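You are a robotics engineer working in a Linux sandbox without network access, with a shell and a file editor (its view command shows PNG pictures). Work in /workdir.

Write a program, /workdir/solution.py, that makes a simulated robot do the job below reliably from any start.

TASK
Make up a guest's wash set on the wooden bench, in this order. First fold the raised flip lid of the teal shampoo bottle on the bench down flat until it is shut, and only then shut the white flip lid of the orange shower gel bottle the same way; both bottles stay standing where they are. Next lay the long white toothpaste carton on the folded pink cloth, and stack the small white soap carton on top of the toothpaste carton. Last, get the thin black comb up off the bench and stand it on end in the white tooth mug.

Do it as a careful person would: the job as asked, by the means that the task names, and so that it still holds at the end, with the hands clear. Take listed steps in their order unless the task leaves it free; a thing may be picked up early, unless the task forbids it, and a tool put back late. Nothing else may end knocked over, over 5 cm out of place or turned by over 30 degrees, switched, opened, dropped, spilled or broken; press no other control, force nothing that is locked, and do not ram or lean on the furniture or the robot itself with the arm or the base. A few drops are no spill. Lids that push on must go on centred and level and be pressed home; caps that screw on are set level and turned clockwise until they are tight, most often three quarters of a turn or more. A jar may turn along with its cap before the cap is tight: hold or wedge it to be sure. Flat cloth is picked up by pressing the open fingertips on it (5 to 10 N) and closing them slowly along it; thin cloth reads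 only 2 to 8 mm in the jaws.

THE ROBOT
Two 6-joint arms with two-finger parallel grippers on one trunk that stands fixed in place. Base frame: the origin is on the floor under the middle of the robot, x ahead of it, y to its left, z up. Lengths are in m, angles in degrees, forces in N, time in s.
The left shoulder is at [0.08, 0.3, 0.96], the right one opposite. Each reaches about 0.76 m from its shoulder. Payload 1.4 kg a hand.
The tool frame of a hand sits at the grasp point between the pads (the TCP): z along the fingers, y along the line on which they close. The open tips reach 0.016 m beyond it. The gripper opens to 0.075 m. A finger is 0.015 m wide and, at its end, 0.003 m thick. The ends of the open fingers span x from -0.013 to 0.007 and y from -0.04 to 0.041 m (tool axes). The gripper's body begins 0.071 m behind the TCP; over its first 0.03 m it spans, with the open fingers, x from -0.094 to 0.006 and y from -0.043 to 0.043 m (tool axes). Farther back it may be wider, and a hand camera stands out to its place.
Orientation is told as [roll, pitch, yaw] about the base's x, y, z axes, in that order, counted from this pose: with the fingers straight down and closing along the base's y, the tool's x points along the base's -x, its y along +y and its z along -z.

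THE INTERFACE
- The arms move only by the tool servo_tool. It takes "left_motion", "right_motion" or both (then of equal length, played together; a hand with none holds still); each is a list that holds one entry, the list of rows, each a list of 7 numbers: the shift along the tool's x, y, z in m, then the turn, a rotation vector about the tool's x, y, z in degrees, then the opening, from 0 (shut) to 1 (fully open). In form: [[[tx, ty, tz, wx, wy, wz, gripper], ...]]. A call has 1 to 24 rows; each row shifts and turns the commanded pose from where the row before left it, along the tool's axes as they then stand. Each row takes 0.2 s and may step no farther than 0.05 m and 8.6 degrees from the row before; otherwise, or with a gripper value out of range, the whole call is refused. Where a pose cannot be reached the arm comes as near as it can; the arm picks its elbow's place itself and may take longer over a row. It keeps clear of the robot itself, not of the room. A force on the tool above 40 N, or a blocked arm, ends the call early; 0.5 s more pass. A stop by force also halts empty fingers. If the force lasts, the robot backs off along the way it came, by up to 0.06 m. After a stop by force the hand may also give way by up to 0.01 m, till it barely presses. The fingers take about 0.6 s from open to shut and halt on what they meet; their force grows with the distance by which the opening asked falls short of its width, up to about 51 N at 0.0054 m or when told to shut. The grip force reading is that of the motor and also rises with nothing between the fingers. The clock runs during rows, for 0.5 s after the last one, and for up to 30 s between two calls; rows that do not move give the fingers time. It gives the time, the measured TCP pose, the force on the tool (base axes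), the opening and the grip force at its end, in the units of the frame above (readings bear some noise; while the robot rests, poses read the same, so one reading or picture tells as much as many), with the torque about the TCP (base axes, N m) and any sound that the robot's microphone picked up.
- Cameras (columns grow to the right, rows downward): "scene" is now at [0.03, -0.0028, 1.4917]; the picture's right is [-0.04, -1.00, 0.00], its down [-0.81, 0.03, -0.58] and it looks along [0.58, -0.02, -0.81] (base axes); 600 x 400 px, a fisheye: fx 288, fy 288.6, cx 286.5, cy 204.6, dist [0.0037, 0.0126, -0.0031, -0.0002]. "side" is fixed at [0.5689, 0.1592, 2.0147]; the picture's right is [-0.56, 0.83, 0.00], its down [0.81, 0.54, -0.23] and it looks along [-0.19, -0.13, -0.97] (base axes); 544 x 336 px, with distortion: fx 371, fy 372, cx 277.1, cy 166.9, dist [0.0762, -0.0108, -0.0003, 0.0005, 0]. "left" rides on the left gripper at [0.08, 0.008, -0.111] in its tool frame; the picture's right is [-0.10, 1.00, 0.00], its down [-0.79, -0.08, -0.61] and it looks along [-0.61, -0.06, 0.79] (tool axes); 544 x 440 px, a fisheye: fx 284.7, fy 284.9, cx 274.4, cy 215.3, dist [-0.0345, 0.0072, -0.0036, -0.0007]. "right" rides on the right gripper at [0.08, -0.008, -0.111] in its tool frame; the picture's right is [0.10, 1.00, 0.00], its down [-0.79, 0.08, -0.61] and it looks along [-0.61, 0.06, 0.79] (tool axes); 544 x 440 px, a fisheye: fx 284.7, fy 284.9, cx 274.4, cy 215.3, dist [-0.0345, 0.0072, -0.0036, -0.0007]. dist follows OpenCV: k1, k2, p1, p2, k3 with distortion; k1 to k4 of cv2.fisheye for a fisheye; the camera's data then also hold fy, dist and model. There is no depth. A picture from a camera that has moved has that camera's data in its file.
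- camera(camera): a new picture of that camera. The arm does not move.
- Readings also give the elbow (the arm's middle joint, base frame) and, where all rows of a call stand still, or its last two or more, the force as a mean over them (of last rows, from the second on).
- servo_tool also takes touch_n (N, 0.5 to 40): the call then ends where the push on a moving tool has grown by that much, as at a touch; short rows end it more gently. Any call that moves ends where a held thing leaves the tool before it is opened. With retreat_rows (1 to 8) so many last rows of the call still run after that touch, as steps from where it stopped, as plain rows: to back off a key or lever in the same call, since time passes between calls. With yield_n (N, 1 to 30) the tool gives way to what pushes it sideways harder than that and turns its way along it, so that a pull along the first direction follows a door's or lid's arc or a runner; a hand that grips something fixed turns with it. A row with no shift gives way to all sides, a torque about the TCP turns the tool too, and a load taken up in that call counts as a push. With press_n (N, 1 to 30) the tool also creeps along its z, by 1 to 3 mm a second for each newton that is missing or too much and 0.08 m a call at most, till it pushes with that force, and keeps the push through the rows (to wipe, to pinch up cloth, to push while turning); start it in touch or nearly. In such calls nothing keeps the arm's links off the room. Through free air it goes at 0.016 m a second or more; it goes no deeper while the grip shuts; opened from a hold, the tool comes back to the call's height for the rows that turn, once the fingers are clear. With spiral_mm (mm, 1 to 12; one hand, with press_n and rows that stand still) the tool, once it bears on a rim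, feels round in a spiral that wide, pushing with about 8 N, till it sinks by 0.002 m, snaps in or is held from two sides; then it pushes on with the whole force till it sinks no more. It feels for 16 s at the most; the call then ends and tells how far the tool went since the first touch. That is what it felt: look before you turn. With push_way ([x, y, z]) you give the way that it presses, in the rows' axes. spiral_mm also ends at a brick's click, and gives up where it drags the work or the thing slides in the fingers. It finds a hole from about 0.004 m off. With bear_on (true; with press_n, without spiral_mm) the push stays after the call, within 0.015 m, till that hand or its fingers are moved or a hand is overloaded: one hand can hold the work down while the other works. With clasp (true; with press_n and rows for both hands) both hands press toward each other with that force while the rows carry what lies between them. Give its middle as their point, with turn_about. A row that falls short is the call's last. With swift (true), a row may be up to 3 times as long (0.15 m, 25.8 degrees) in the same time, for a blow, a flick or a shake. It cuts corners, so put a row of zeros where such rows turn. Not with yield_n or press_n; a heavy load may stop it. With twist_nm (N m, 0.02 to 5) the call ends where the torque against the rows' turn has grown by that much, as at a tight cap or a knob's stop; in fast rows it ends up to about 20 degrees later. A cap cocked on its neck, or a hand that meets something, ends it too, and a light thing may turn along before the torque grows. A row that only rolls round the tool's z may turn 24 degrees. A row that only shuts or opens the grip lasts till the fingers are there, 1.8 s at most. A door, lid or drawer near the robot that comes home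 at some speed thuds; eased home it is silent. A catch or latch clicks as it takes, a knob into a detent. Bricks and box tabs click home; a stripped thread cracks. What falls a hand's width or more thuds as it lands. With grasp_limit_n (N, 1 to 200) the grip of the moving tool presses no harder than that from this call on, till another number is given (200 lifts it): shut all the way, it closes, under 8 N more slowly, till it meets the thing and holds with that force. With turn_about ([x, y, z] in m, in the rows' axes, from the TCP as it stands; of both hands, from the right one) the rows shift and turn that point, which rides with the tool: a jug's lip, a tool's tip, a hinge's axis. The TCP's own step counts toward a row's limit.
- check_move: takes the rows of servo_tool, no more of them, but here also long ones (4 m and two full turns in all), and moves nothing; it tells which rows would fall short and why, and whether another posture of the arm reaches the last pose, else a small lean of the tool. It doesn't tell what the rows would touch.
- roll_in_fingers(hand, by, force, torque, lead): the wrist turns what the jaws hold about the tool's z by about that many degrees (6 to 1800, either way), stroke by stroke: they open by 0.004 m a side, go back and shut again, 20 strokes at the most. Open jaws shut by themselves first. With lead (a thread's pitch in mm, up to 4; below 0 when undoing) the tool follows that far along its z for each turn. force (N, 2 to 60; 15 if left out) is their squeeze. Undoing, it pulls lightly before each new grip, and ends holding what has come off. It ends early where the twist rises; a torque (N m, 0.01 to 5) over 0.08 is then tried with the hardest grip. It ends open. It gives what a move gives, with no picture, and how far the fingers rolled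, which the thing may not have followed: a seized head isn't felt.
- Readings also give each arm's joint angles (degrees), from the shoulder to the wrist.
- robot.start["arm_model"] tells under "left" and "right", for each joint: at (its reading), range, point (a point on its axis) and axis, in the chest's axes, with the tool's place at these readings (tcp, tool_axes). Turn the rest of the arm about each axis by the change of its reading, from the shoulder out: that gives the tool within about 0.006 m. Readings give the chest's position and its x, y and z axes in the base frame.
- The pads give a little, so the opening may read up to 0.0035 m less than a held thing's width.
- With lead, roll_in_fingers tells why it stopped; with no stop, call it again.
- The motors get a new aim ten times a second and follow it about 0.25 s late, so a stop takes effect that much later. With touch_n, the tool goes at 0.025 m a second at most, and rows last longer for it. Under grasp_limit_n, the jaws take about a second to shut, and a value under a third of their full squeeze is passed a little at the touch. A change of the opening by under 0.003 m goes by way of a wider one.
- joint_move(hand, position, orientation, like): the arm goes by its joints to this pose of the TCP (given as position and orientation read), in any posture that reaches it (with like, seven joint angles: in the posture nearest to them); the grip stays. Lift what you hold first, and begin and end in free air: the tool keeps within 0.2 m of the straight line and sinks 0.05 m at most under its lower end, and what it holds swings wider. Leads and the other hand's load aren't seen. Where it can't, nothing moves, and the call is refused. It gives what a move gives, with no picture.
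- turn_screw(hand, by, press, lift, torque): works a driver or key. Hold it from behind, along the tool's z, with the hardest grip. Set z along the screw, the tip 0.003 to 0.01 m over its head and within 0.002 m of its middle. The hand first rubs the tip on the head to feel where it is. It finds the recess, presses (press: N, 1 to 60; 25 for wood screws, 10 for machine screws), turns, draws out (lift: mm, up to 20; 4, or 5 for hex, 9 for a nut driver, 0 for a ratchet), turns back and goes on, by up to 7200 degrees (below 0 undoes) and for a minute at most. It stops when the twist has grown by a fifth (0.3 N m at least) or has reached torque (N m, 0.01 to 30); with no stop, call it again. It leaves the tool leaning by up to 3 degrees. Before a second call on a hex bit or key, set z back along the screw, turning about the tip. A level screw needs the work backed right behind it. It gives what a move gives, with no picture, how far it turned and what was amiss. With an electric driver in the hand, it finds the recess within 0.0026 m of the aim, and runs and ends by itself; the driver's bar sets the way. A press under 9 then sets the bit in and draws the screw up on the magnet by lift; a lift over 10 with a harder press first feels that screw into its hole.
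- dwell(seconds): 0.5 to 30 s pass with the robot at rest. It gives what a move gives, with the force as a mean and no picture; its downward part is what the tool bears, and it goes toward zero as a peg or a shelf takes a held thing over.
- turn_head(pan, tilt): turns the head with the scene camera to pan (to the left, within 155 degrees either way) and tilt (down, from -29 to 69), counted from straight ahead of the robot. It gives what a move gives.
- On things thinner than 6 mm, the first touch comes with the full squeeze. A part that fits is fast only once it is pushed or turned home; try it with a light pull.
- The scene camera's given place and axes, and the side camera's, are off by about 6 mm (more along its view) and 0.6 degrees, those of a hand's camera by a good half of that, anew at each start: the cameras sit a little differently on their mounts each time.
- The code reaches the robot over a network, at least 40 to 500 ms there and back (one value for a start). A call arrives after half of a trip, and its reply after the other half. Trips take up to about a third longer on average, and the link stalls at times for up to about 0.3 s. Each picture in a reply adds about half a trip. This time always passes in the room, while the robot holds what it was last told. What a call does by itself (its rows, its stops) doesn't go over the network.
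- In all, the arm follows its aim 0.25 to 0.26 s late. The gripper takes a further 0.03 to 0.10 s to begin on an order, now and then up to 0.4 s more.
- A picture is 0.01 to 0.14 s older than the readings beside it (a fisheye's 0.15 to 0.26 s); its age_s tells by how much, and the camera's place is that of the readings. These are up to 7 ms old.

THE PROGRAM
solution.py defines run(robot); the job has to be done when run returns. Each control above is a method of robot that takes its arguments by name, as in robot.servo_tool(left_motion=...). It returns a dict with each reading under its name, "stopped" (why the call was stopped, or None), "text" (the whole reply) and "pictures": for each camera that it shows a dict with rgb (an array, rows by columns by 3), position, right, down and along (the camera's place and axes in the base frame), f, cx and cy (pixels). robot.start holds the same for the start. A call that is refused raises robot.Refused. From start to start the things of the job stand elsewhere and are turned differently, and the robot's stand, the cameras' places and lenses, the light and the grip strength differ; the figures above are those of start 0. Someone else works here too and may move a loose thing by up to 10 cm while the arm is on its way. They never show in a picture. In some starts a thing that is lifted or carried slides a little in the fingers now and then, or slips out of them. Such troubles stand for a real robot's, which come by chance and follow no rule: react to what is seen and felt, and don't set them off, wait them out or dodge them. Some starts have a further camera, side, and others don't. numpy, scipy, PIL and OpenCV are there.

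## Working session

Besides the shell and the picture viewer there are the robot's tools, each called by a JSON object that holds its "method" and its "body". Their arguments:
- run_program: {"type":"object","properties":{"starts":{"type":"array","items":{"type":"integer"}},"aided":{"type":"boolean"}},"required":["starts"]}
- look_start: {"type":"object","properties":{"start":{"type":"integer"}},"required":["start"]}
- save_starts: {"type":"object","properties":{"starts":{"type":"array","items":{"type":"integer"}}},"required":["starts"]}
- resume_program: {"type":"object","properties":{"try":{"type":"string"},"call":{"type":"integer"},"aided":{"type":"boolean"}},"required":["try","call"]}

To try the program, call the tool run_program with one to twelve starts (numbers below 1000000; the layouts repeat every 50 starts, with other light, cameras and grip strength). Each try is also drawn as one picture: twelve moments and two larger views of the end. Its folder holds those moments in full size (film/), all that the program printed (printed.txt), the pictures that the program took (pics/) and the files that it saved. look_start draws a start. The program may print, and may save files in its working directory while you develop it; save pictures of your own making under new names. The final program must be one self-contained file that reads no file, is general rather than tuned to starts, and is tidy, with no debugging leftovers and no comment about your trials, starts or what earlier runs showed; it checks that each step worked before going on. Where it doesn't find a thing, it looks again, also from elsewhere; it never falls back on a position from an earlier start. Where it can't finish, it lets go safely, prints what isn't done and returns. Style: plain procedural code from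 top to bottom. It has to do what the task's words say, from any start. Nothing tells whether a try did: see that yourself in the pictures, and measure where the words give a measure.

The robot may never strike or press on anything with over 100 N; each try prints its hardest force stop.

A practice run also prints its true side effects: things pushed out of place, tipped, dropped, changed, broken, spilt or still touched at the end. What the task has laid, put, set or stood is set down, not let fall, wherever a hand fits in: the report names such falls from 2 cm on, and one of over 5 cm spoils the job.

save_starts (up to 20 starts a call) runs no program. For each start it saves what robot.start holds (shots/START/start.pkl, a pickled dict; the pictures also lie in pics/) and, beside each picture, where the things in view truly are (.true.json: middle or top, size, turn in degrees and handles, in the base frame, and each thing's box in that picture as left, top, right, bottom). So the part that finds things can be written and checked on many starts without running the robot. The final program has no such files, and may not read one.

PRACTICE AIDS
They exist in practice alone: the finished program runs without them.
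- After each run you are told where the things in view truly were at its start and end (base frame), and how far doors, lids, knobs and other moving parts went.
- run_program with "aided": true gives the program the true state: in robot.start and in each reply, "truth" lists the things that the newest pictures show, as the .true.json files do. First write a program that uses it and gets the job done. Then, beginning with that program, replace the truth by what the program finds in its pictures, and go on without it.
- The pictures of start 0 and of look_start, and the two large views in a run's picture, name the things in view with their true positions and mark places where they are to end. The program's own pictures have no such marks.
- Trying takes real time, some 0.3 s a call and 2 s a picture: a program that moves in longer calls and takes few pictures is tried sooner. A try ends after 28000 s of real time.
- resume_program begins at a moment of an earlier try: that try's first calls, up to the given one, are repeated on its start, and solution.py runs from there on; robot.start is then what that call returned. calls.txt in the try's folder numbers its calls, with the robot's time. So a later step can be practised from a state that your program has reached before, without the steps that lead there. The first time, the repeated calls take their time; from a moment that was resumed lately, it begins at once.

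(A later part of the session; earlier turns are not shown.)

```bash
cd /workdir; cat > tab2.py <<'E'
import json,pickle,sys,glob,os
import numpy as np
for s in sorted(int(x) for x in os.listdir('shots')):
    d=pickle.load(open(f'shots/{s}/start.pkl','rb'))
    T={}
    for f in glob.glob(f'shots/{s}/pics/*.true.json'):
        for t in json.load(open(f))['things']: T[t['name']]=t
    o=f"{s:3d} {len(d['pictures'])} "
    for n in ['shampoo bottle','shower gel bottle','toothpaste box','soap box','folded cleaning cloth','comb','tooth mug']:
        t=T.get(n)
        o+= (f"| {t['centre'][0]:.2f} {t['centre'][1]:5.2f} {t['yaw']:4.0f}" if t else '|   -    ')
    print(o,T['shampoo bottle']['foot_top_z'][0], T['shampoo bottle flip lid']['now'])
E
python3 tab2.py
python3 - <<'E'
from PIL import Image
ims=[Image.open(f'/workdir/shots/{s}/pics/000_scene.png') for s in range(0,6)]
W=Image.new('RGB',(1800,800))
for i,m in enumerate(ims): W.paste(m,(i%3*600,i//3*400))
W.save('/workdir/view/a.png')
E
```

```text
  0 4 | 0.51 -0.10   90| 0.51  0.02   90| 0.46  0.47   40| 0.41  0.20   90| 0.57  0.25   33| 0.41 -0.10  -87| 0.51 -0.25   41 0.85 110.0
  1 4 | 0.61 -0.25   90| 0.61 -0.13   90| 0.56  0.29    6| 0.52  0.05   90| 0.73  0.10   89| 0.55 -0.17  -92| 0.56 -0.39  -22 0.85 110.0
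  2 4 | 0.61 -0.15   90| 0.61 -0.03   90| 0.61  0.36  179| 0.52  0.15   90| 0.65  0.17   90| 0.53 -0.06  -98| 0.70 -0.28  -94 0.85 110.0
  3 4 | 0.61 -0.15   90| 0.61 -0.03   90| 0.58  0.40   53| 0.52  0.15   90| 0.67  0.19  -94| 0.51 -0.06  -93| 0.57 -0.38  142 0.85 110.0
  4 4 | 0.51 -0.25   90| 0.51 -0.13   90| 0.61  0.24  152| 0.41  0.05   90| 0.56  0.05 -169| 0.41 -0.24   86| 0.59 -0.30    5 0.85 110.0
  5 4 | 0.51 -0.10   90| 0.51  0.02   90| 0.52  0.43 -153| 0.41  0.24   82| 0.57  0.24  -85| 0.45 -0.05  -87| 0.43 -0.21 -151 0.85 110.0
  6 4 | 0.51 -0.15   90| 0.51 -0.03   90| 0.51  0.37   15| 0.41  0.15   90| 0.60  0.19   45| 0.42 -0.03   70| 0.62 -0.23   56 0.85 110.0
  7 4 | 0.46 -0.15   90| 0.46 -0.03   90| 0.53  0.47  -81| 0.38  0.11   85| 0.54  0.18   88| 0.38 -0.11  -85| 0.56 -0.28  101 0.85 110.0
  8 4 | 0.51 -0.15   90| 0.51 -0.03   90| 0.59  0.35   20| 0.41  0.15   90| 0.62  0.18   93| 0.40 -0.04   96| 0.55 -0.27  -10 0.85 110.0
  9 4 | 0.61 -0.15   90| 0.61 -0.03   90| 0.73  0.34 -161| 0.52  0.15   90| 0.65  0.17   90| 0.53 -0.04  -98| 0.57 -0.38  142 0.85 110.0
 10 4 | 0.51 -0.20   90| 0.51 -0.08   90| 0.50  0.38  123| 0.40  0.08   89| 0.62  0.15  122| 0.41 -0.17   82| 0.62 -0.39   82 0.85 110.0
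 11 4 | 0.61 -0.15   90| 0.61 -0.03   90| 0.58  0.40  170| 0.52  0.15   90| 0.72  0.18  -74| 0.52 -0.04  105| 0.56 -0.30 -170 0.85 110.0
 12 4 | 0.61 -0.15   90| 0.61 -0.03   90| 0.67  0.40  113| 0.52  0.15   90| 0.70  0.18    8| 0.54 -0.09   91| 0.54 -0.38  -10 0.85 110.0
 13 4 | 0.51 -0.15   90| 0.51 -0.03   90| 0.46  0.41 -101| 0.41  0.15   90| 0.57  0.18   84| 0.42 -0.07   90| 0.56 -0.31  138 0.85 110.0
 14 4 | 0.51 -0.10   90| 0.51  0.02   90| 0.50  0.46   -3| 0.41  0.20   90| 0.60  0.31  101| 0.42 -0.05  -93| 0.52 -0.33   80 0.85 110.0
 15 4 | 0.61 -0.15   90| 0.61 -0.03   90| 0.66  0.41 -122| 0.52  0.15   90| 0.71  0.19  -60| 0.53 -0.09  -81| 0.53 -0.34    5 0.85 110.0
 16 4 | 0.46 -0.15   90| 0.46 -0.03   90| 0.48  0.43   27| 0.38  0.13   72| 0.57  0.17  -88| 0.37 -0.06  -70| 0.56 -0.35  133 0.85 110.0
 17 4 | 0.51 -0.10   90| 0.51  0.02   90| 0.47  0.46    8| 0.41  0.20   90| 0.59  0.23 -114| 0.42 -0.01   72| 0.48 -0.22  128 0.85 110.0
 18 4 | 0.51 -0.15   90| 0.51 -0.03   90| 0.51  0.44   86| 0.43  0.10   36| 0.60  0.18   88| 0.42 -0.07   90| 0.59 -0.30  140 0.85 110.0
 19 4 | 0.51 -0.15   90| 0.51 -0.03   90| 0.48  0.38  -36| 0.41  0.15   90| 0.55  0.17   90| 0.42 -0.06   80| 0.60 -0.31 -167 0.85 110.0
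 20 4 | 0.61 -0.15   90| 0.61 -0.03   90| 0.69  0.34 -178| 0.52  0.15   90| 0.65  0.17   90| 0.50 -0.09   93| 0.51 -0.26 -165 0.85 110.0
 21 4 | 0.46 -0.20   90| 0.46 -0.08   90| 0.49  0.41  117| 0.36  0.16  103| 0.54  0.13  -70| 0.36 -0.06  -92| 0.44 -0.29 -163 0.85 110.0
 22 4 | 0.51 -0.15   90| 0.51 -0.03   90| 0.59  0.41  -81| 0.47  0.26  152| 0.64  0.19   -6| 0.42 -0.07   90| 0.42 -0.33   35 0.85 110.0
 23 4 | 0.51 -0.15   90| 0.51 -0.03   90| 0.49  0.38 -140| 0.41  0.15   90| 0.60  0.20   89| 0.40 -0.13   90| 0.61 -0.22  165 0.85 110.0
 24 4 | 0.61 -0.15   90| 0.61 -0.03   90| 0.66  0.36   85| 0.52  0.12   99| 0.68  0.14    3| 0.51 -0.12   92| 0.71 -0.33 -127 0.85 110.0
 25 4 | 0.51 -0.15   90| 0.51 -0.03   90| 0.49  0.37  -51| 0.41  0.15   90| 0.55  0.17   90| 0.45 -0.07  -90| 0.56 -0.30  107 0.85 110.0
 26 4 | 0.61 -0.15   90| 0.61 -0.03   90| 0.63  0.40   38| 0.52  0.15   90| 0.74  0.18   -3| 0.51 -0.19  101| 0.62 -0.31 -103 0.85 110.0
 27 4 | 0.51 -0.15   90| 0.51 -0.03   90| 0.48  0.39  142| 0.42  0.20   86| 0.63  0.18  -78| 0.42 -0.15  -84| 0.64 -0.22 -134 0.85 110.0
 28 4 | 0.61 -0.15   90| 0.61 -0.03   90| 0.66  0.42 -111| 0.52  0.15   90| 0.67  0.17 -163| 0.53 -0.10   91| 0.57 -0.33    8 0.85 110.0
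 29 4 | 0.51 -0.10   90| 0.51  0.02   90| 0.56  0.45   62| 0.41  0.20   90| 0.55  0.22   90| 0.42 -0.00   80| 0.61 -0.20 -120 0.85 110.0
 30 4 | 0.51 -0.15   90| 0.51 -0.03   90| 0.56  0.41 -106| 0.41  0.15   90| 0.56  0.14 -162| 0.40 -0.06  -96| 0.61 -0.28  -47 0.85 110.0
 31 4 | 0.51 -0.15   90| 0.51 -0.03   90| 0.46  0.45   88| 0.41  0.15   90| 0.55  0.17   90| 0.43 -0.07   98| 0.62 -0.16  118 0.85 110.0
 32 4 | 0.51 -0.15   90| 0.51 -0.03   90| 0.58  0.34  -12| 0.41  0.15   90| 0.56  0.16   -7| 0.42 -0.07   90| 0.63 -0.23 -175 0.85 110.0
 33 4 | 0.61 -0.15   90| 0.61 -0.03   90| 0.60  0.35   26| 0.52  0.15   90| 0.69  0.18  114| 0.54 -0.05  -99| 0.51 -0.32   87 0.85 110.0
 34 4 | 0.51 -0.10   90| 0.51  0.02   90| 0.46  0.43 -138| 0.40  0.24  -89| 0.55  0.22   90| 0.42 -0.06  -87| 0.56 -0.33  -15 0.85 110.0
 35 4 | 0.61 -0.15   90| 0.61 -0.03   90| 0.59  0.44   22| 0.54  0.15  -49| 0.73  0.21 -113| 0.52 -0.07   90| 0.60 -0.34  -86 0.85 110.0
 36 4 | 0.46 -0.15   90| 0.46 -0.03   90| 0.44  0.38   69| 0.36  0.15   90| 0.52  0.15    3| 0.39 -0.19  100| 0.55 -0.18   24 0.85 110.0
 37 4 | 0.51 -0.15   90| 0.51 -0.03   90| 0.56  0.37  160| 0.41  0.18  -76| 0.57  0.13    2| 0.41 -0.05   88| 0.49 -0.34  -35 0.85 110.0
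 38 4 | 0.61 -0.25   90| 0.61 -0.13   90| 0.60  0.34  108| 0.52  0.05   90| 0.67  0.08  -27| 0.52 -0.17   90| 0.56 -0.39  137 0.85 110.0
 39 4 | 0.46 -0.20   90| 0.46 -0.08   90| 0.49  0.39 -161| 0.36  0.10   90| 0.58  0.16  -13| 0.36 -0.17 -103| 0.56 -0.26 -169 0.85 110.0
```

View /workdir/view/a.png

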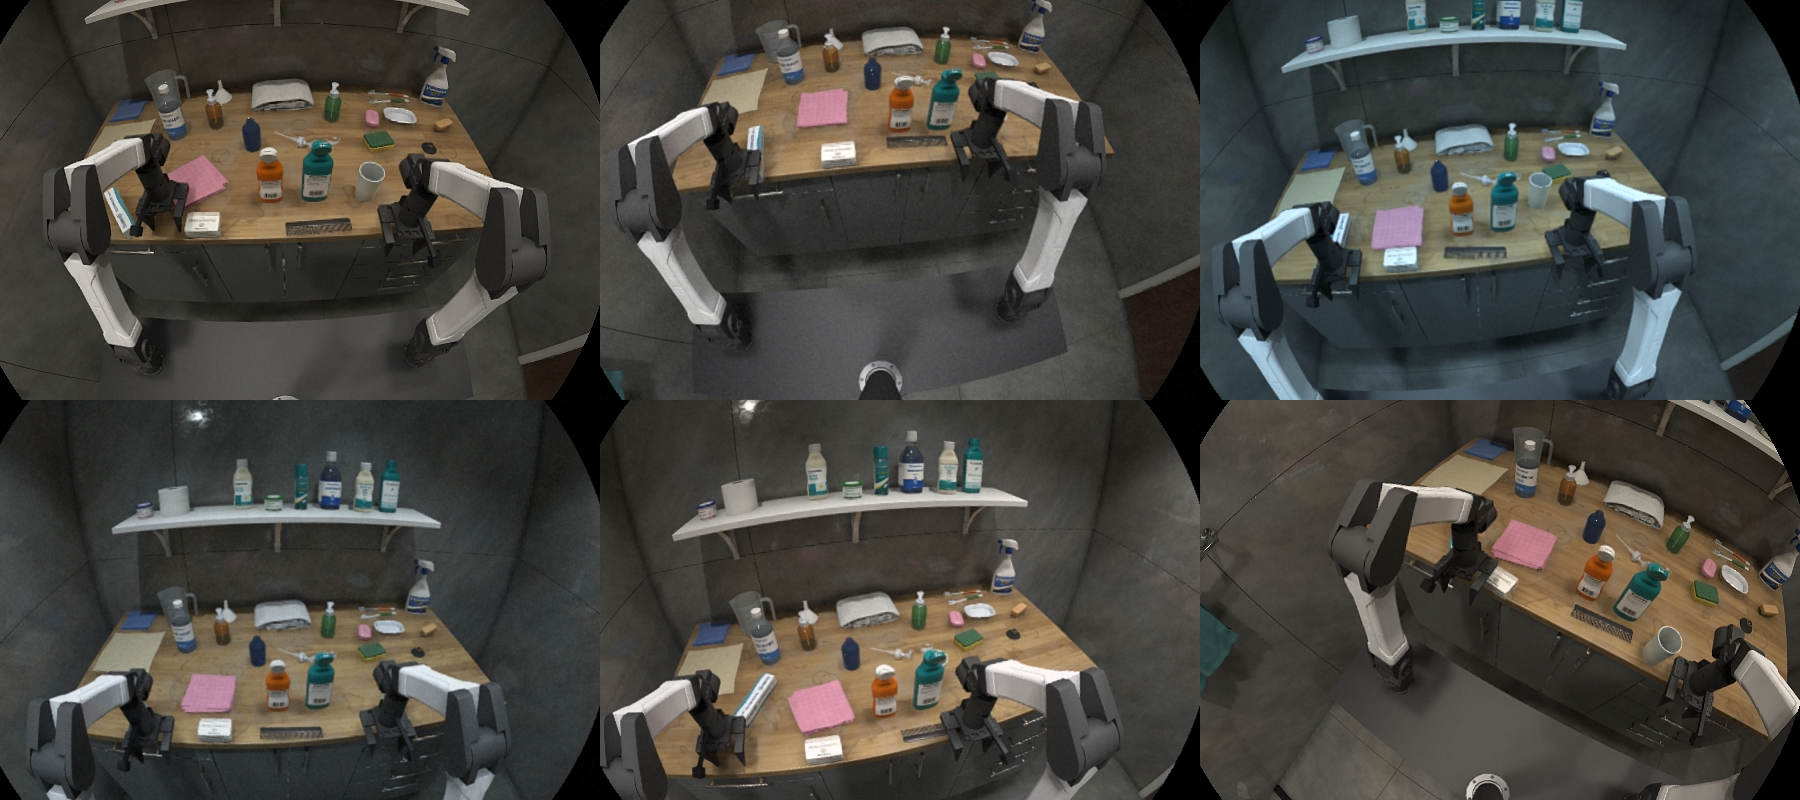

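```bash
cd /workdir; python3 - <<'E'
from PIL import Image
a=Image.open('shots/0/pics/000_scene.png').crop((90,110,410,260)).resize((1600,750),Image.BICUBIC)
b=Image.open('shots/0/pics/000_side.png').crop((130,130,450,330)).resize((1600,1000),Image.BICUBIC)
W=Image.new('RGB',(1600,1750)); W.paste(a,(0,0)); W.paste(b,(0,750)); W.save('view/a.png')
W=Image.new('RGB',(544*3,880))
for i,(s,c) in enumerate([(0,'left'),(0,'right'),(4,'right'),(7,'left'),(7,'right'),(21,'right')]):
    W.paste(Image.open(f'shots/{s}/pics/000_{c}.png'),(i%3*544,i//3*440))
W.save('view/b.png')
E
```

```text
(no output)
```

View /workdir/view/a.png

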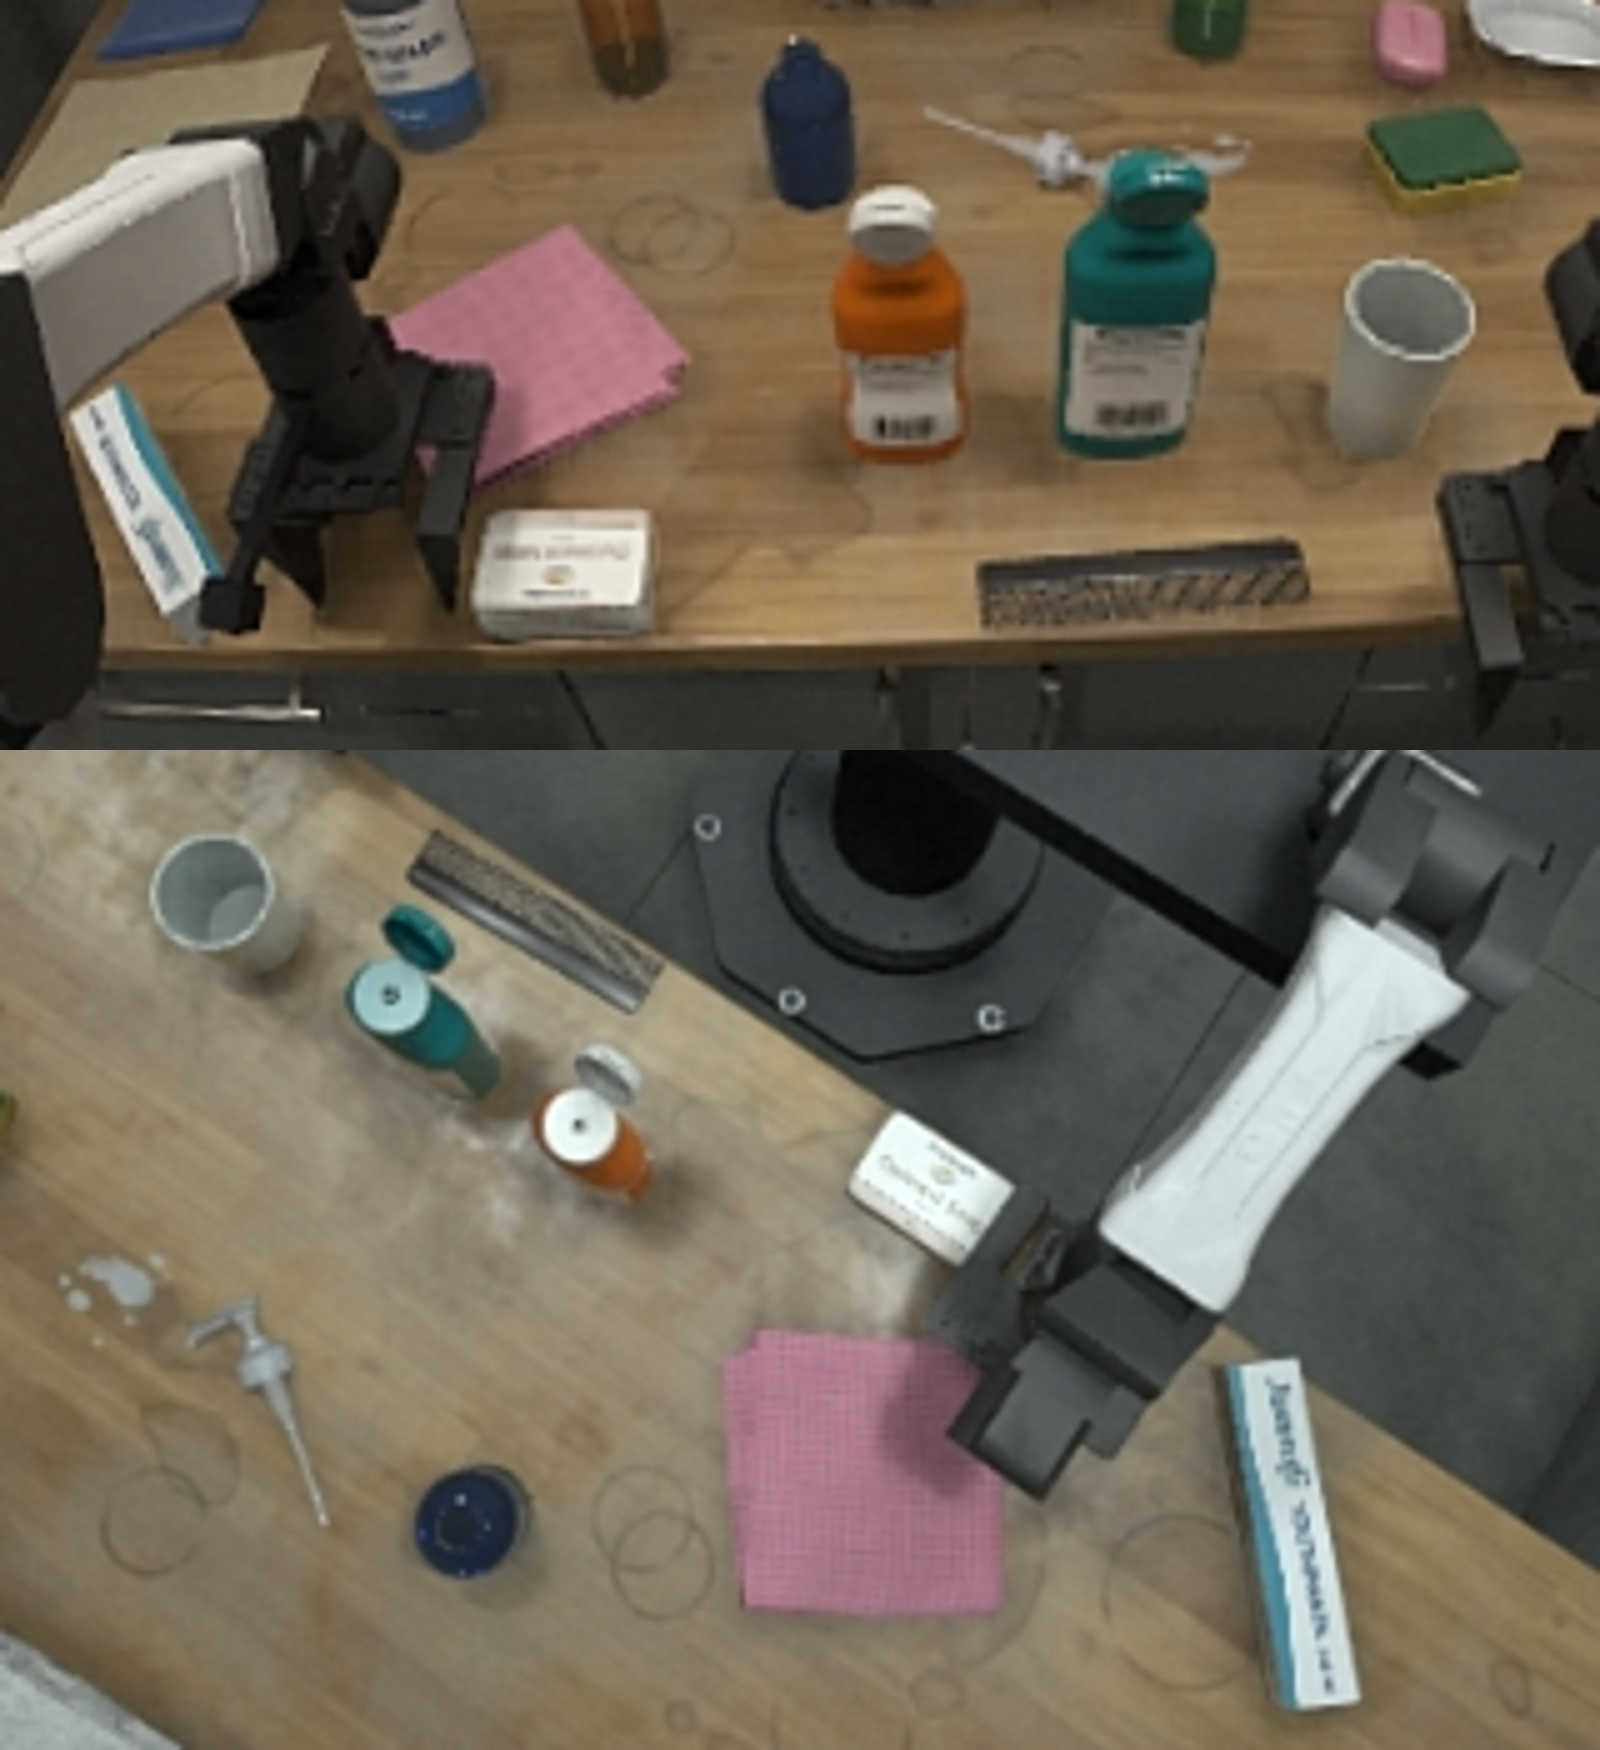

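View /workdir/view/b.png

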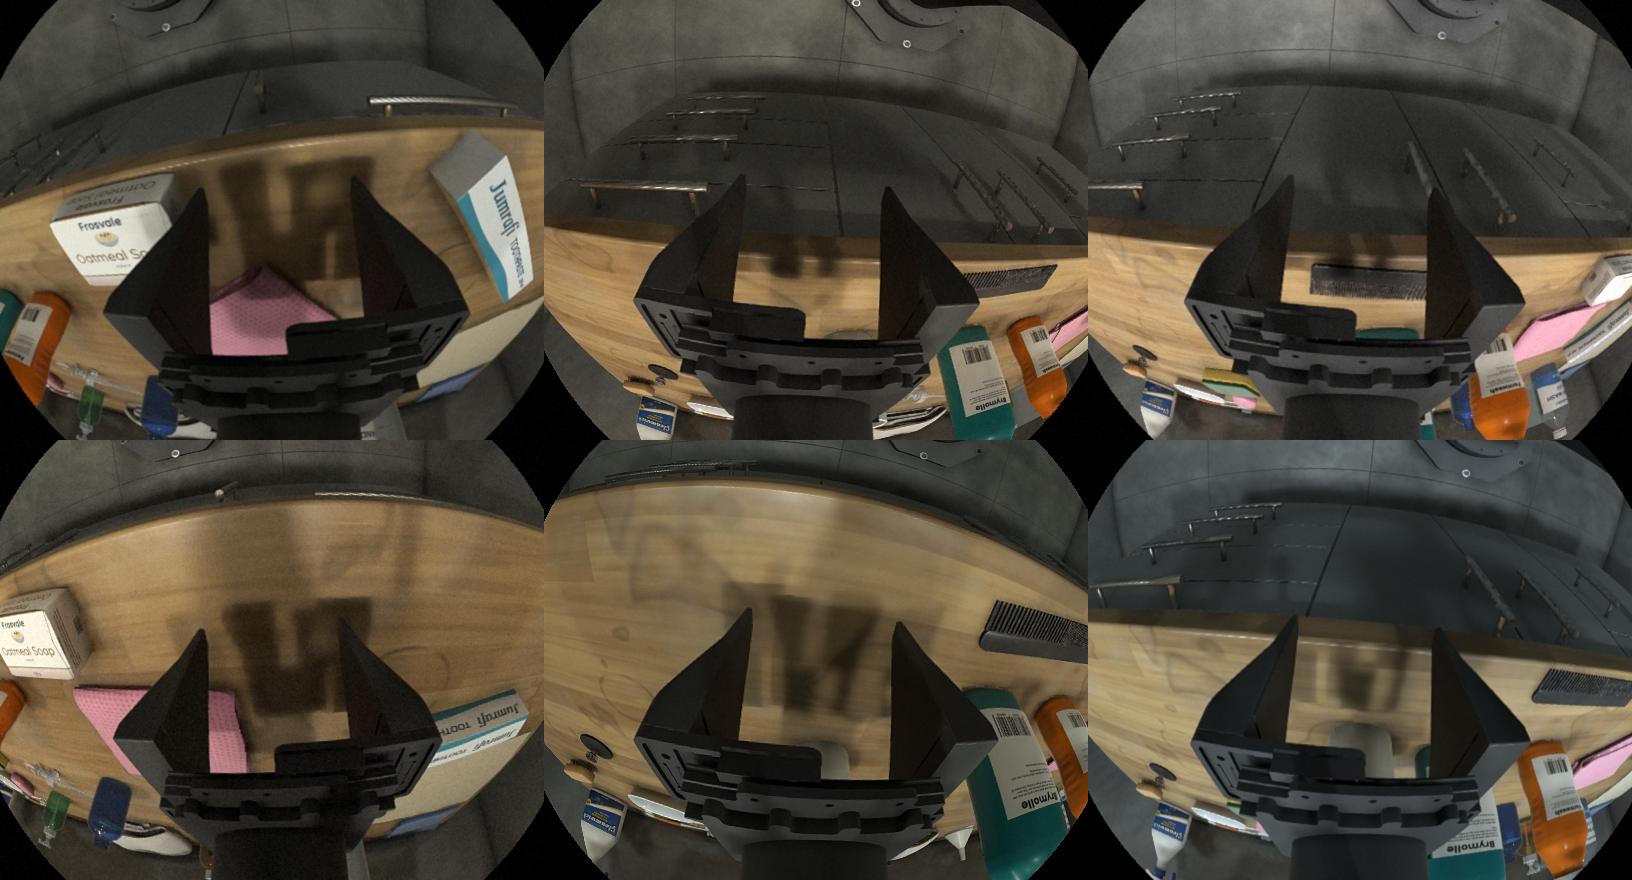

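```bash
cd /workdir; mkdir -p dev; cat > dev/base0.py <<'E'
import numpy as np, cv2, pickle, time, os
from scipy.spatial.transform import Rotation as Rot
DOWN = np.diag([-1.0, 1.0, -1.0])
def rpy2R(o): return Rot.from_euler('xyz', o, degrees=True).as_matrix() @ DOWN
def R2rpy(R): return Rot.from_matrix(R @ DOWN).as_euler('xyz', degrees=True)
def rv(R): return Rot.from_matrix(R).as_rotvec()
def ex(v): return Rot.from_rotvec(v).as_matrix()
def pose(r,h): return np.array(r[h+'_position']), rpy2R(r[h+'_orientation'])
def rows_between(p0,R0,p1,R1,g,step=0.04,ang=7.5):
    w=rv(R0.T@R1); n=max(1,int(np.ceil(max(np.linalg.norm(p1-p0)/step,np.degrees(np.linalg.norm(w))/ang))))
    out=[]
    for i in range(n):
        Ri=R0@ex(w*i/n)
        out.append([float(x) for x in Ri.T@((p1-p0)/n)]+[float(x) for x in np.degrees(w/n)]+[float(g)])
    return out
E
cat dev/base0.py > solution.py; cat >> solution.py <<'E'
def run(robot):
    log=[]
    print(os.getcwd(), os.listdir('.'), os.path.exists('/workdir/dev'), os.cpu_count())
    cmd={h:pose(robot.start,h) for h in ('left','right')}
    def go(h,p,o,g=1,**k):
        p=np.array(p,float); R=rpy2R(o)
        rows=rows_between(*cmd[h],p,R,g)
        t=time.time()
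        r=robot.servo_tool(**{h+'_motion':[rows]},**k)
        cmd[h]=(p,R)
        print(h,p,o,'->',r[h+'_position'],r[h+'_orientation'],r[h+'_ft_force'],r['stopped'],r['clock'],list(r.get('pictures',{})),round(time.time()-t,2))
        return r
    def pic(c,tag):
        t=time.time()
        r=robot.camera(camera=c); print('pic',c,round(time.time()-t,2),r.get('clock'))
        d={k:(v if k!='pictures' else {c:dict(p) for c,p in v.items()}) for k,v in r.items()}
        log.append((tag,c,d)); return r
    r=go('left',[0.36,0.33,1.0],[0,0,0]); print(r['text']); print(r.keys())
    go('right',[0.28,-0.33,1.0],[0,0,0])
    go('left',[0.2,0.55,1.05],[0,0,50]); go('right',[0.2,-0.55,1.05],[0,0,-50])
    r=robot.turn_head(pan=0,tilt=50); print(r['text'],list(r.get('pictures',{})))
    r=pic('scene','scene'); print(r['text'])
    if 'side' in robot.start['pictures']: pic('side','side')
    for p,o in [([0.36,0.33,1.05],[0,0,0]),([0.42,0.25,1.0],[0,0,0]),([0.42,0.25,1.0],[0,0,60]),([0.42,0.25,1.0],[0,0,-60]),([0.42,0.25,1.0],[0,-30,0]),([0.55,0.3,1.0],[0,-30,0]),([0.65,0.3,1.0],[0,-50,0]),([0.42,0.25,1.0],[25,0,0]),([0.42,0.25,1.0],[-25,0,0]),([0.42,0.25,1.0],[0,0,0]),([0.2,0.55,1.05],[0,0,50])]:
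        go('left',p,o); pic('left','l')
    for p,o in [([0.28,-0.33,1.05],[0,0,0]),([0.38,-0.3,1.0],[0,0,0]),([0.38,-0.15,0.98],[0,0,0]),([0.36,-0.15,0.98],[0,0,80]),([0.36,-0.15,0.98],[0,25,80]),([0.36,-0.15,1.0],[0,0,0]),([0.36,-0.1,1.1],[0,-45,20]),([0.42,-0.1,1.12],[0,-60,20]),([0.42,-0.3,1.12],[0,-60,0])]:
        go('right',p,o); pic('right','r')
    print(robot.check_move(right_motion=[[[0,0,0.5,0,0,0,1]]]))
    pickle.dump(log,open('log.pkl','wb'))
E
```

```text
(no output)
```

{"method": "run_program", "body": {"starts": [0], "aided": true}}

```text
start 0: the program ran to its end; ended at 60 s after 48 calls; force stops 0; side effects: none; picture: runs/003_start0/film.png
truly, at the start (base frame, m): shampoo bottle flip lid middle [0.478, -0.1, 1.064], turned to 110.0 degrees (shut 0.0, open 150.0); shower gel bottle flip lid middle [0.48, 0.02, 1.044], turned to 110.0 degrees (shut 0.0, open 150.0); toothpaste box middle [0.464, 0.471, 0.869], turned 40.0 degrees; folded cleaning cloth middle [0.575, 0.254, 0.86], turned 33.0 degrees; soap box middle [0.415, 0.2, 0.867], turned 90.0 degrees; comb middle [0.409, -0.104, 0.852], turned -87.0 degrees; tooth mug middle [0.512, -0.249, 0.9], turned 41.0 degrees; shampoo bottle middle [0.51, -0.1, 0.947], turned 90.0 degrees; shower gel bottle middle [0.51, 0.02, 0.938], turned 90.0 degrees; cleaning cupboard drawer middle [0.681, 0.49, 0.729], slid to 0.0 (shut 0.0, open 0.575); soap bottle middle [0.72, 0.08, 0.906], turned -90.0 degrees; sponge middle [0.72, -0.34, 0.866]; soap refill bottle middle [0.81, 0.36, 0.951], turned -100.0 degrees; soap pump head middle [0.71, -0.11, 0.864], slid to -0.0 (shut 0.0, open 0.012); bottle cap middle [0.81, 0.36, 1.048], turned -100.0 degrees
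truly, at the end (base frame, m): shampoo bottle flip lid middle [0.478, -0.1, 1.064], turned to 110.0 degrees (shut 0.0, open 150.0); shower gel bottle flip lid middle [0.48, 0.02, 1.044], turned to 110.0 degrees (shut 0.0, open 150.0); toothpaste box middle [0.464, 0.471, 0.869], turned 40.0 degrees; folded cleaning cloth middle [0.575, 0.254, 0.86], turned 33.0 degrees; soap box middle [0.415, 0.2, 0.867], turned 90.0 degrees; comb middle [0.409, -0.104, 0.852], turned -87.0 degrees; tooth mug middle [0.512, -0.249, 0.9], turned 41.0 degrees; shampoo bottle middle [0.51, -0.1, 0.947], turned 90.0 degrees; shower gel bottle middle [0.51, 0.02, 0.938], turned 90.0 degrees; soap pump head middle [0.71, -0.11, 0.864], slid to -0.0 (shut 0.0, open 0.012); sponge middle [0.72, -0.34, 0.866]; soap pump middle [0.742, -0.041, 0.866], turned -30.0 degrees
truly, parts that move: shampoo bottle flip lid turns from 0 (shut) to 150 (open) degrees: 110 at the start, 110 to 110 on the way, 110 at the end; shower gel bottle flip lid turns from 0 (shut) to 150 (open) degrees: 110 at the start, 110 to 110 on the way, 110 at the end; cleaning cupboard drawer slides from 0 (shut) to 575 (open) mm: 0 at the start, 0 to 0 on the way, 0 at the end; soap pump head slides from 0 (shut) to 12 (open) mm: -0 at the start, -0 to -0 on the way, -0 at the end
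8, 21.9] [2.4, 3.3, 2.0] None 57.0 [] 1.14
pic right 1.71 None
right [ 0.42 -0.3   1.12] [0, -60, 0] -> [0.3753, -0.2117, 1.0854] [16.0, -61.4, 0.5] [3.5, -1.7, 3.2] None 59.2 [] 1.75
pic right 1.59 None
{'stopped': None, 'text': 'right hand would fall short: row 1 (row 1: the arm is stretched; short by 0.047 m and 0.0 degrees; no clear posture reaches the last pose from here)', 'right hand would fall short': 'row 1 (row 1: the arm is stretched; short by 0.047 m and 0.0 degrees; no clear posture reaches the last pose from here)', 'truth': [{'name': 'shampoo bottle flip lid', 'centre': [0.478, -0.1, 1.064], 'handles': [[0.475, -0.1, 1.086]], 'moves': 'turns', 'axis': [0.0, -1.0, 0.0], 'pivot': [0.489, -0.1, 1.046], 'now': 110.0, 'shut_open': [0.0, 150.0]}, {'name': 'shower gel bottle flip lid', 'centre': [0.48, 0.02, 1.044], 'handles': [[0.476, 0.02, 1.065]], 'moves': 'turns', 'axis': [0.0, -1.0, 0.0], 'pivot': [0.49, 0.02, 1.027], 'now': 110.0, 'shut_open': [0.0, 150.0]}, {'name': 'toothpaste box', 'centre': [0.464, 0.471, 0.869], 'size': [0.185, 0.042, 0.038], 'yaw': 40.0, 'tilt': 0, 'foot_top_z': [0.85, 0.888]}, {'name': 'folded cleaning cloth', 'centre': [0.575, 0.254, 0.86], 'size': [0.161, 0.168, 0.02], 'yaw': 33.0, 'tilt': 0, 'foot_top_z': [0.849, 0.871]}, {'name': 'soap box', 'centre': [0.415, 0.2, 0.867], 'size': [0.092, 0.062, 0.034], 'yaw': 90.0, 'tilt': 0, 'foot_top_z': [0.85, 0.884]}, {'name': 'comb', 'centre': [0.409, -0.104, 0.852], 'size': [0.175, 0.04, 0.004], 'yaw': -87.0, 'tilt': 0, 'foot_top_z': [0.85, 0.854]}, {'name': 'tooth mug', 'centre': [0.512, -0.249, 0.9], 'size': [0.07, 0.068, 0.1], 'yaw': 41.0, 'tilt': 0, 'foot_top_z': [0.85, 0.95]}, {'name': 'shampoo bottle', 'centre': [0.51, -0.1, 0.947], 'size': [0.076, 0.044, 0.195], 'yaw': 90.0, 'tilt':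 0, 'foot_top_z': [0.85, 1.045]}, {'name': 'shower gel bottle', 'centre': [0.51, 0.02, 0.938], 'size': [0.068, 0.042, 0.175], 'yaw': 90.0, 'tilt': 0, 'foot_top_z': [0.85, 1.025]}, {'name': 'soap pump head', 'centre': [0.71, -0.11, 0.864], 'handles': [[0.701, -0.112, 0.866]], 'moves': 'slides', 'axis': [0.5, 0.87, -0.01], 'now': -0.0, 'shut_open': [0.0, 0.012]}, {'name': 'sponge', 'centre': [0.72, -0.34, 0.866], 'corners': [[0.68, -0.304, 0.853], [0.702, -0.391, 0.853], [0.76, -0.376, 0.867], [0.738, -0.289, 0.879]], 'top_z': 0.882}, {'name': 'soap pump', 'centre': [0.742, -0.041, 0.866], 'size': [0.032, 0.032, 0.116], 'yaw': -30.0, 'tilt': 90, 'foot_top_z': [0.845, 0.886]}], 'pictures': {}}
```

```bash
cd /workdir; ls runs/003_start0 runs/003_start0/pics | head -30; cut -c1-220 runs/003_start0/printed.txt | grep -v '^pic' | head -90; cat runs/003_start0/calls.txt | cut -c1-200| head
```

```text
runs/003_start0:
calls.txt
film
film.png
log.pkl
pics
printed.txt
solution.py

runs/003_start0/pics:
000_left.json
000_left.png
000_right.json
000_right.png
000_scene.json
000_scene.png
000_side.json
000_side.png
007_scene.json
007_scene.png
008_side.json
008_side.png
010_left.json
010_left.png
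012_left.json
012_left.png
015_left.json
015_left.png
017_left.json
017_left.png
/workdir/runs/003_start0 ['.link', 'solution.py', 'printed.txt', 'pics'] True 2
left [0.36 0.33 1.  ] [0, 0, 0] -> [0.3624, 0.33, 0.995] [0.2, 0.6, 0.1] [-2.9, -0.9, -4.1] None 1.5 [] 1.42
clock: 1.5
left_position: [0.3624, 0.33, 0.995]
left_orientation: [0.2, 0.6, 0.1]
left_ft_force: [-2.9, -0.9, -4.1]
left_moment: [0.02, -0.06, 0.06]
left_finger_gap: 0.0749
left_grip_force: 0.0
left_joint angles: [-4.8, 17.4, 0.0, 81.2, 82.0, 90.2, -4.7]
left_elbow: [0.1588, 0.3082, 1.2118]
right_position: [0.3071, -0.3006, 0.8846]
right_orientation: [0.4, -0.4, 0.0]
right_ft_force: [-0.4, 0.3, -0.8]
right_moment: [-0.03, -0.02, -0.05]
right_finger_gap: 0.0749
right_grip_force: 0.0
right_joint angles: [-0.3, 8.0, 0.0, 118.3, 53.4, 89.6, -0.3]
right_elbow: [0.1172, -0.3001, 1.2211]
left joints allow a turn about the tool's z of: [110.0, -130.0]
chest position: [-0.0, 0.0, 0.9601]
chest axes: [[1.0, 0.0, 0.0], [0.0, 1.0, 0.0], [0.0, 0.0, 1.0]]
head pan, tilt: [-2.2, 54.4]
dict_keys(['stopped', 'text', 'clock', 'left_position', 'left_orientation', 'left_ft_force', 'left_moment', 'left_finger_gap', 'left_grip_force', 'left_joint angles', 'left_elbow', 'right_position', 'right_orientation', 
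right [ 0.28 -0.33  1.  ] [0, 0, 0] -> [0.2782, -0.3285, 0.9953] [0.1, 0.8, -0.2] [-0.8, 0.5, -2.3] None 3.0 [] 1.42
left [0.2  0.55 1.05] [0, 0, 50] -> [0.2559, 0.47, 1.0291] [0.4, 0.7, 32.2] [-1.4, -0.6, -2.4] None 4.8 [] 1.79
right [ 0.2  -0.55  1.05] [0, 0, -50] -> [0.2214, -0.487, 1.0336] [-0.4, -0.7, -35.7] [-2.3, 2.5, -3.2] None 6.9 [] 1.94
clock: 8.2
left_position: [0.2561, 0.4698, 1.0295]
left_orientation: [0.2, 0.4, 32.3]
left_ft_force: [1.1, 1.2, 0.0]
left_moment: [0.05, 0.01, 0.02]
left_finger_gap: 0.0749
left_grip_force: 0.0
left_joint angles: [-39.5, 8.1, 0.0, 84.7, 87.6, 90.2, -7.3]
left_elbow: [0.1041, 0.3358, 1.221]
right_position: [0.2215, -0.487, 1.0336]
right_orientation: [-0.4, -0.7, -35.7]
right_ft_force: [-2.7, 2.4, -2.5]
right_moment: [-0.01, -0.02, -0.02]
right_finger_gap: 0.0749
right_grip_force: 0.0
right_joint angles: [-47.0, 4.4, 0.0, 87.7, 87.2, 90.3, -11.3]
right_elbow: [0.087, -0.3291, 1.223]
chest position: [-0.0, 0.0, 0.9601]
chest axes: [[1.0, 0.0, 0.0], [0.0, 1.0, 0.0], [0.0, 0.0, 1.0]]
head pan, tilt: [0.0, 50.1] []
taken
left [0.36 0.33 1.05] [0, 0, 0] -> [0.3296, 0.2369, 1.0307] [0.1, -0.9, -12.5] [-0.5, 0.2, -0.4] None 11.2 [] 2.3
left [0.42 0.25 1.  ] [0, 0, 0] -> [0.3702, 0.1489, 0.9812] [-0.2, -0.3, -12.5] [-6.6, 2.5, -2.1] None 13.0 [] 1.73
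left [0.42 0.25 1.  ] [0, 0, 60] -> [0.3731, 0.1483, 0.9763] [0.1, -0.2, 47.2] [6.9, -2.6, 2.6] None 15.8 [] 2.25
left [0.42 0.25 1.  ] [0, 0, -60] -> [0.3746, 0.1503, 0.9756] [0.1, 0.3, -72.2] [1.7, 0.0, 0.5] None 20.1 [] 3.85
left [0.42 0.25 1.  ] [0, -30, 0] -> [0.3738, 0.1483, 0.9768] [0.2, -29.9, -12.9] [5.6, -2.2, 2.8] None 23.1 [] 2.57
left [0.55 0.3  1.  ] [0, -30, 0] -> [0.5095, 0.1697, 0.9818] [0.4, -31.2, -12.5] [-9.1, 1.7, -2.8] None 25.1 [] 1.63
left [0.65 0.3  1.  ] [0, -50, 0] -> [0.6046, 0.1491, 0.9826] [-0.1, -50.1, -12.4] [-10.1, 1.9, -3.2] None 26.9 [] 1.61
left [0.42 0.25 1.  ] [25, 0, 0] -> [0.3821, 0.1513, 0.9784] [23.5, -3.4, -13.0] [5.1, -2.3, 1.9] None 29.6 [] 2.44
left [0.42 0.25 1.  ] [-25, 0, 0] -> [0.3813, 0.1503, 0.9745] [-25.4, -1.6, -12.6] [2.3, -0.9, 0.2] None 32.2 [] 2.17
left [0.42 0.25 1.  ] [0, 0, 0] -> [0.381, 0.1511, 0.9779] [-1.2, -3.0, -13.2] [-7.5, 4.9, -3.8] None 34.2 [] 1.8
left [0.2  0.55 1.05] [0, 0, 50] -> [0.2323, 0.4917, 1.0166] [-2.0, -1.2, 37.2] [-3.2, -4.0, -3.9] None 37.5 [] 2.67
right [ 0.28 -0.33  1.05] [0, 0, 0] -> [0.2437, -0.2522, 1.0304] [0.0, 0.2, 14.6] [-3.4, -0.5, -2.7] None 40.0 [] 2.04
right [ 0.38 -0.3   1.  ] [0, 0, 0] -> [0.3321, -0.1993, 0.9823] [0.1, 0.1, 14.5] [-5.6, -3.7, -2.6] None 41.8 [] 1.47
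right [ 0.38 -0.15  0.98] [0, 0, 0] -> [0.2921, -0.0568, 0.9629] [0.1, 0.3, 14.5] [-4.2, -4.8, -1.8] None 43.8 [] 1.43
right [ 0.36 -0.15  0.98] [0, 0, 80] -> [0.2768, -0.061, 0.9592] [0.0, 0.3, 93.7] [5.0, 5.9, 2.1] None 47.2 [] 3.0
right [ 0.36 -0.15  0.98] [0, 25, 80] -> [0.2756, -0.0626, 0.9611] [-0.2, 16.7, 94.5] [-2.6, -4.1, -1.7] None 49.2 [] 1.73
right [ 0.36 -0.15  1.  ] [0, 0, 0] -> [0.2754, -0.0648, 0.976] [6.9, -1.3, 14.9] [3.2, 2.8, 1.6] None 52.8 [] 2.98
right [ 0.36 -0.1   1.1 ] [0, -45, 20] -> [0.2649, -0.0297, 1.0846] [10.2, -48.2, 26.9] [1.4, -0.7, 0.9] None 55.4 [] 1.85
right [ 0.42 -0.1   1.12] [0, -60, 20] -> [0.3212, -0.0176, 1.107] [14.3, -62.8, 21.9] [2.4, 3.3, 2.0] None 57.0 [] 1.14
right [ 0.42 -0.3   1.12] [0, -60, 0] -> [0.3753, -0.2117, 1.0854] [16.0, -61.4, 0.5] [3.5, -1.7, 3.2] None 59.2 [] 1.75
{'stopped': None, 'text': 'right hand would fall short: row 1 (row 1: the arm is stretched; short by 0.047 m and 0.0 degrees; no clear posture reaches the last pose from here)', 'right hand would fall short': 'row 1 (row
1 1.5 s servo_tool
2 3.0 s servo_tool
3 4.8 s servo_tool
4 6.9 s servo_tool
5 8.2 s turn_head
6 8.5 s camera
7 8.9 s camera
8 11.2 s servo_tool
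9 11.5 s camera
10 13.0 s servo_tool
```

View /workdir/runs/003_start0/film.png

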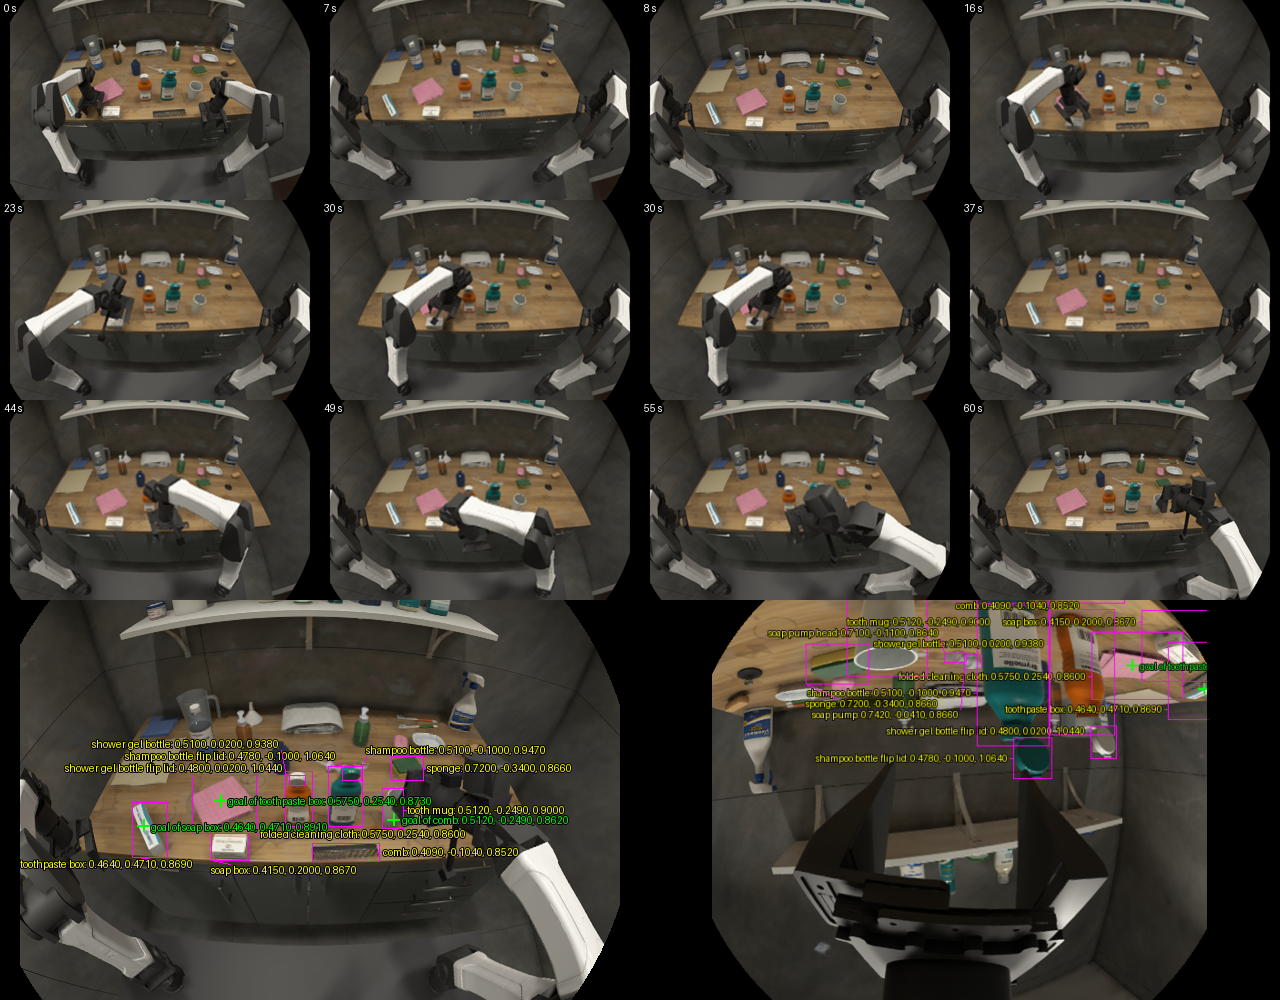

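```bash
cd /workdir; cat > dev/cam0.py <<'E'
import numpy as np, cv2, pickle
from scipy.spatial.transform import Rotation as Rot
def camR(p):
    R=np.array([p['right'],p['down'],p['along']],float).T
    u,_,vt=np.linalg.svd(R); return u@vt
def project(p,X,R=None,t=None):
    R=camR(p) if R is None else R; t=np.array(p['position']) if t is None else t
    c=(np.asarray(X,float)-t)@R
    k=p['dist']
    if p['model']=='fisheye':
        r=np.hypot(c[...,0],c[...,1])+1e-12; th=np.arctan2(r,c[...,2]); t2=th*th
        s=th*(1+t2*(k[0]+t2*(k[1]+t2*(k[2]+t2*k[3]))))/r
        x,y=c[...,0]*s,c[...,1]*s
    else:
        a,b=c[...,0]/c[...,2],c[...,1]/c[...,2]; r2=a*a+b*b; s=1+r2*(k[0]+r2*(k[1]+r2*k[4]))
        x=a*s+2*k[2]*a*b+k[3]*(r2+2*a*a); y=b*s+k[2]*(r2+2*b*b)+2*k[3]*a*b
    return np.stack([p['f']*x+p['cx'],p['fy']*y+p['cy']],-1)
def box_edges(c,size,yaw,n=12):
    R=Rot.from_euler('z',yaw,degrees=True).as_matrix(); out=[]
    for ax in range(3):
        o=[i for i in range(3) if i!=ax]
        for a in(-.5,.5):
            for b in(-.5,.5):
                P=np.zeros((n,3)); P[:,ax]=np.linspace(-.5,.5,n); P[:,o[0]]=a; P[:,o[1]]=b
                out.append((P*size)@R.T+c)
    return out
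def draw(p,truth,S=1,R=None,t=None):
    im=cv2.resize(p['rgb'],None,fx=S,fy=S,interpolation=cv2.INTER_CUBIC).copy()
    for th in truth:
        if th['name'] in('toothpaste box','soap box','comb','shampoo bottle','shower gel bottle','tooth mug','folded cleaning cloth'):
            for e in box_edges(th['centre'],th['size'],th['yaw']):
                uv=(project(p,e,R,t)+.5)*S-.5
                cv2.polylines(im,[np.round(uv*16).astype(np.int32)],False,(0,255,0),1,cv2.LINE_AA,4)
    return im
def sheet(ims,cols,name):
    h=max(i.shape[0] for i in ims); w=max(i.shape[1] for i in ims); rows=-(-len(ims)//cols)
    W=np.zeros((rows*h,cols*w,3),np.uint8)
    for i,m in enumerate(ims):
        if m.ndim==2: m=np.dstack([m]*3)
        W[i//cols*h:i//cols*h+m.shape[0],i%cols*w:i%cols*w+m.shape[1]]=m
    cv2.imwrite(name,W[...,::-1])
E
cat > dev/t1.py <<'E'
import sys; sys.path.insert(0,'dev')
from cam0 import *
log=pickle.load(open('runs/003_start0/log.pkl','rb'))
truth=log[0][2]['truth']
print(log[3][2].keys())
ims=[draw(r['pictures'][c],truth) for tag,c,r in log]
sheet([ims[i] for i in (0,2,3,4,5,6,7,8,13,14,16,19)],4,'view/a.png')
E
python3 dev/t1.py
```

```text
dict_keys(['stopped', 'text', 'taken', 'truth', 'pictures'])
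```

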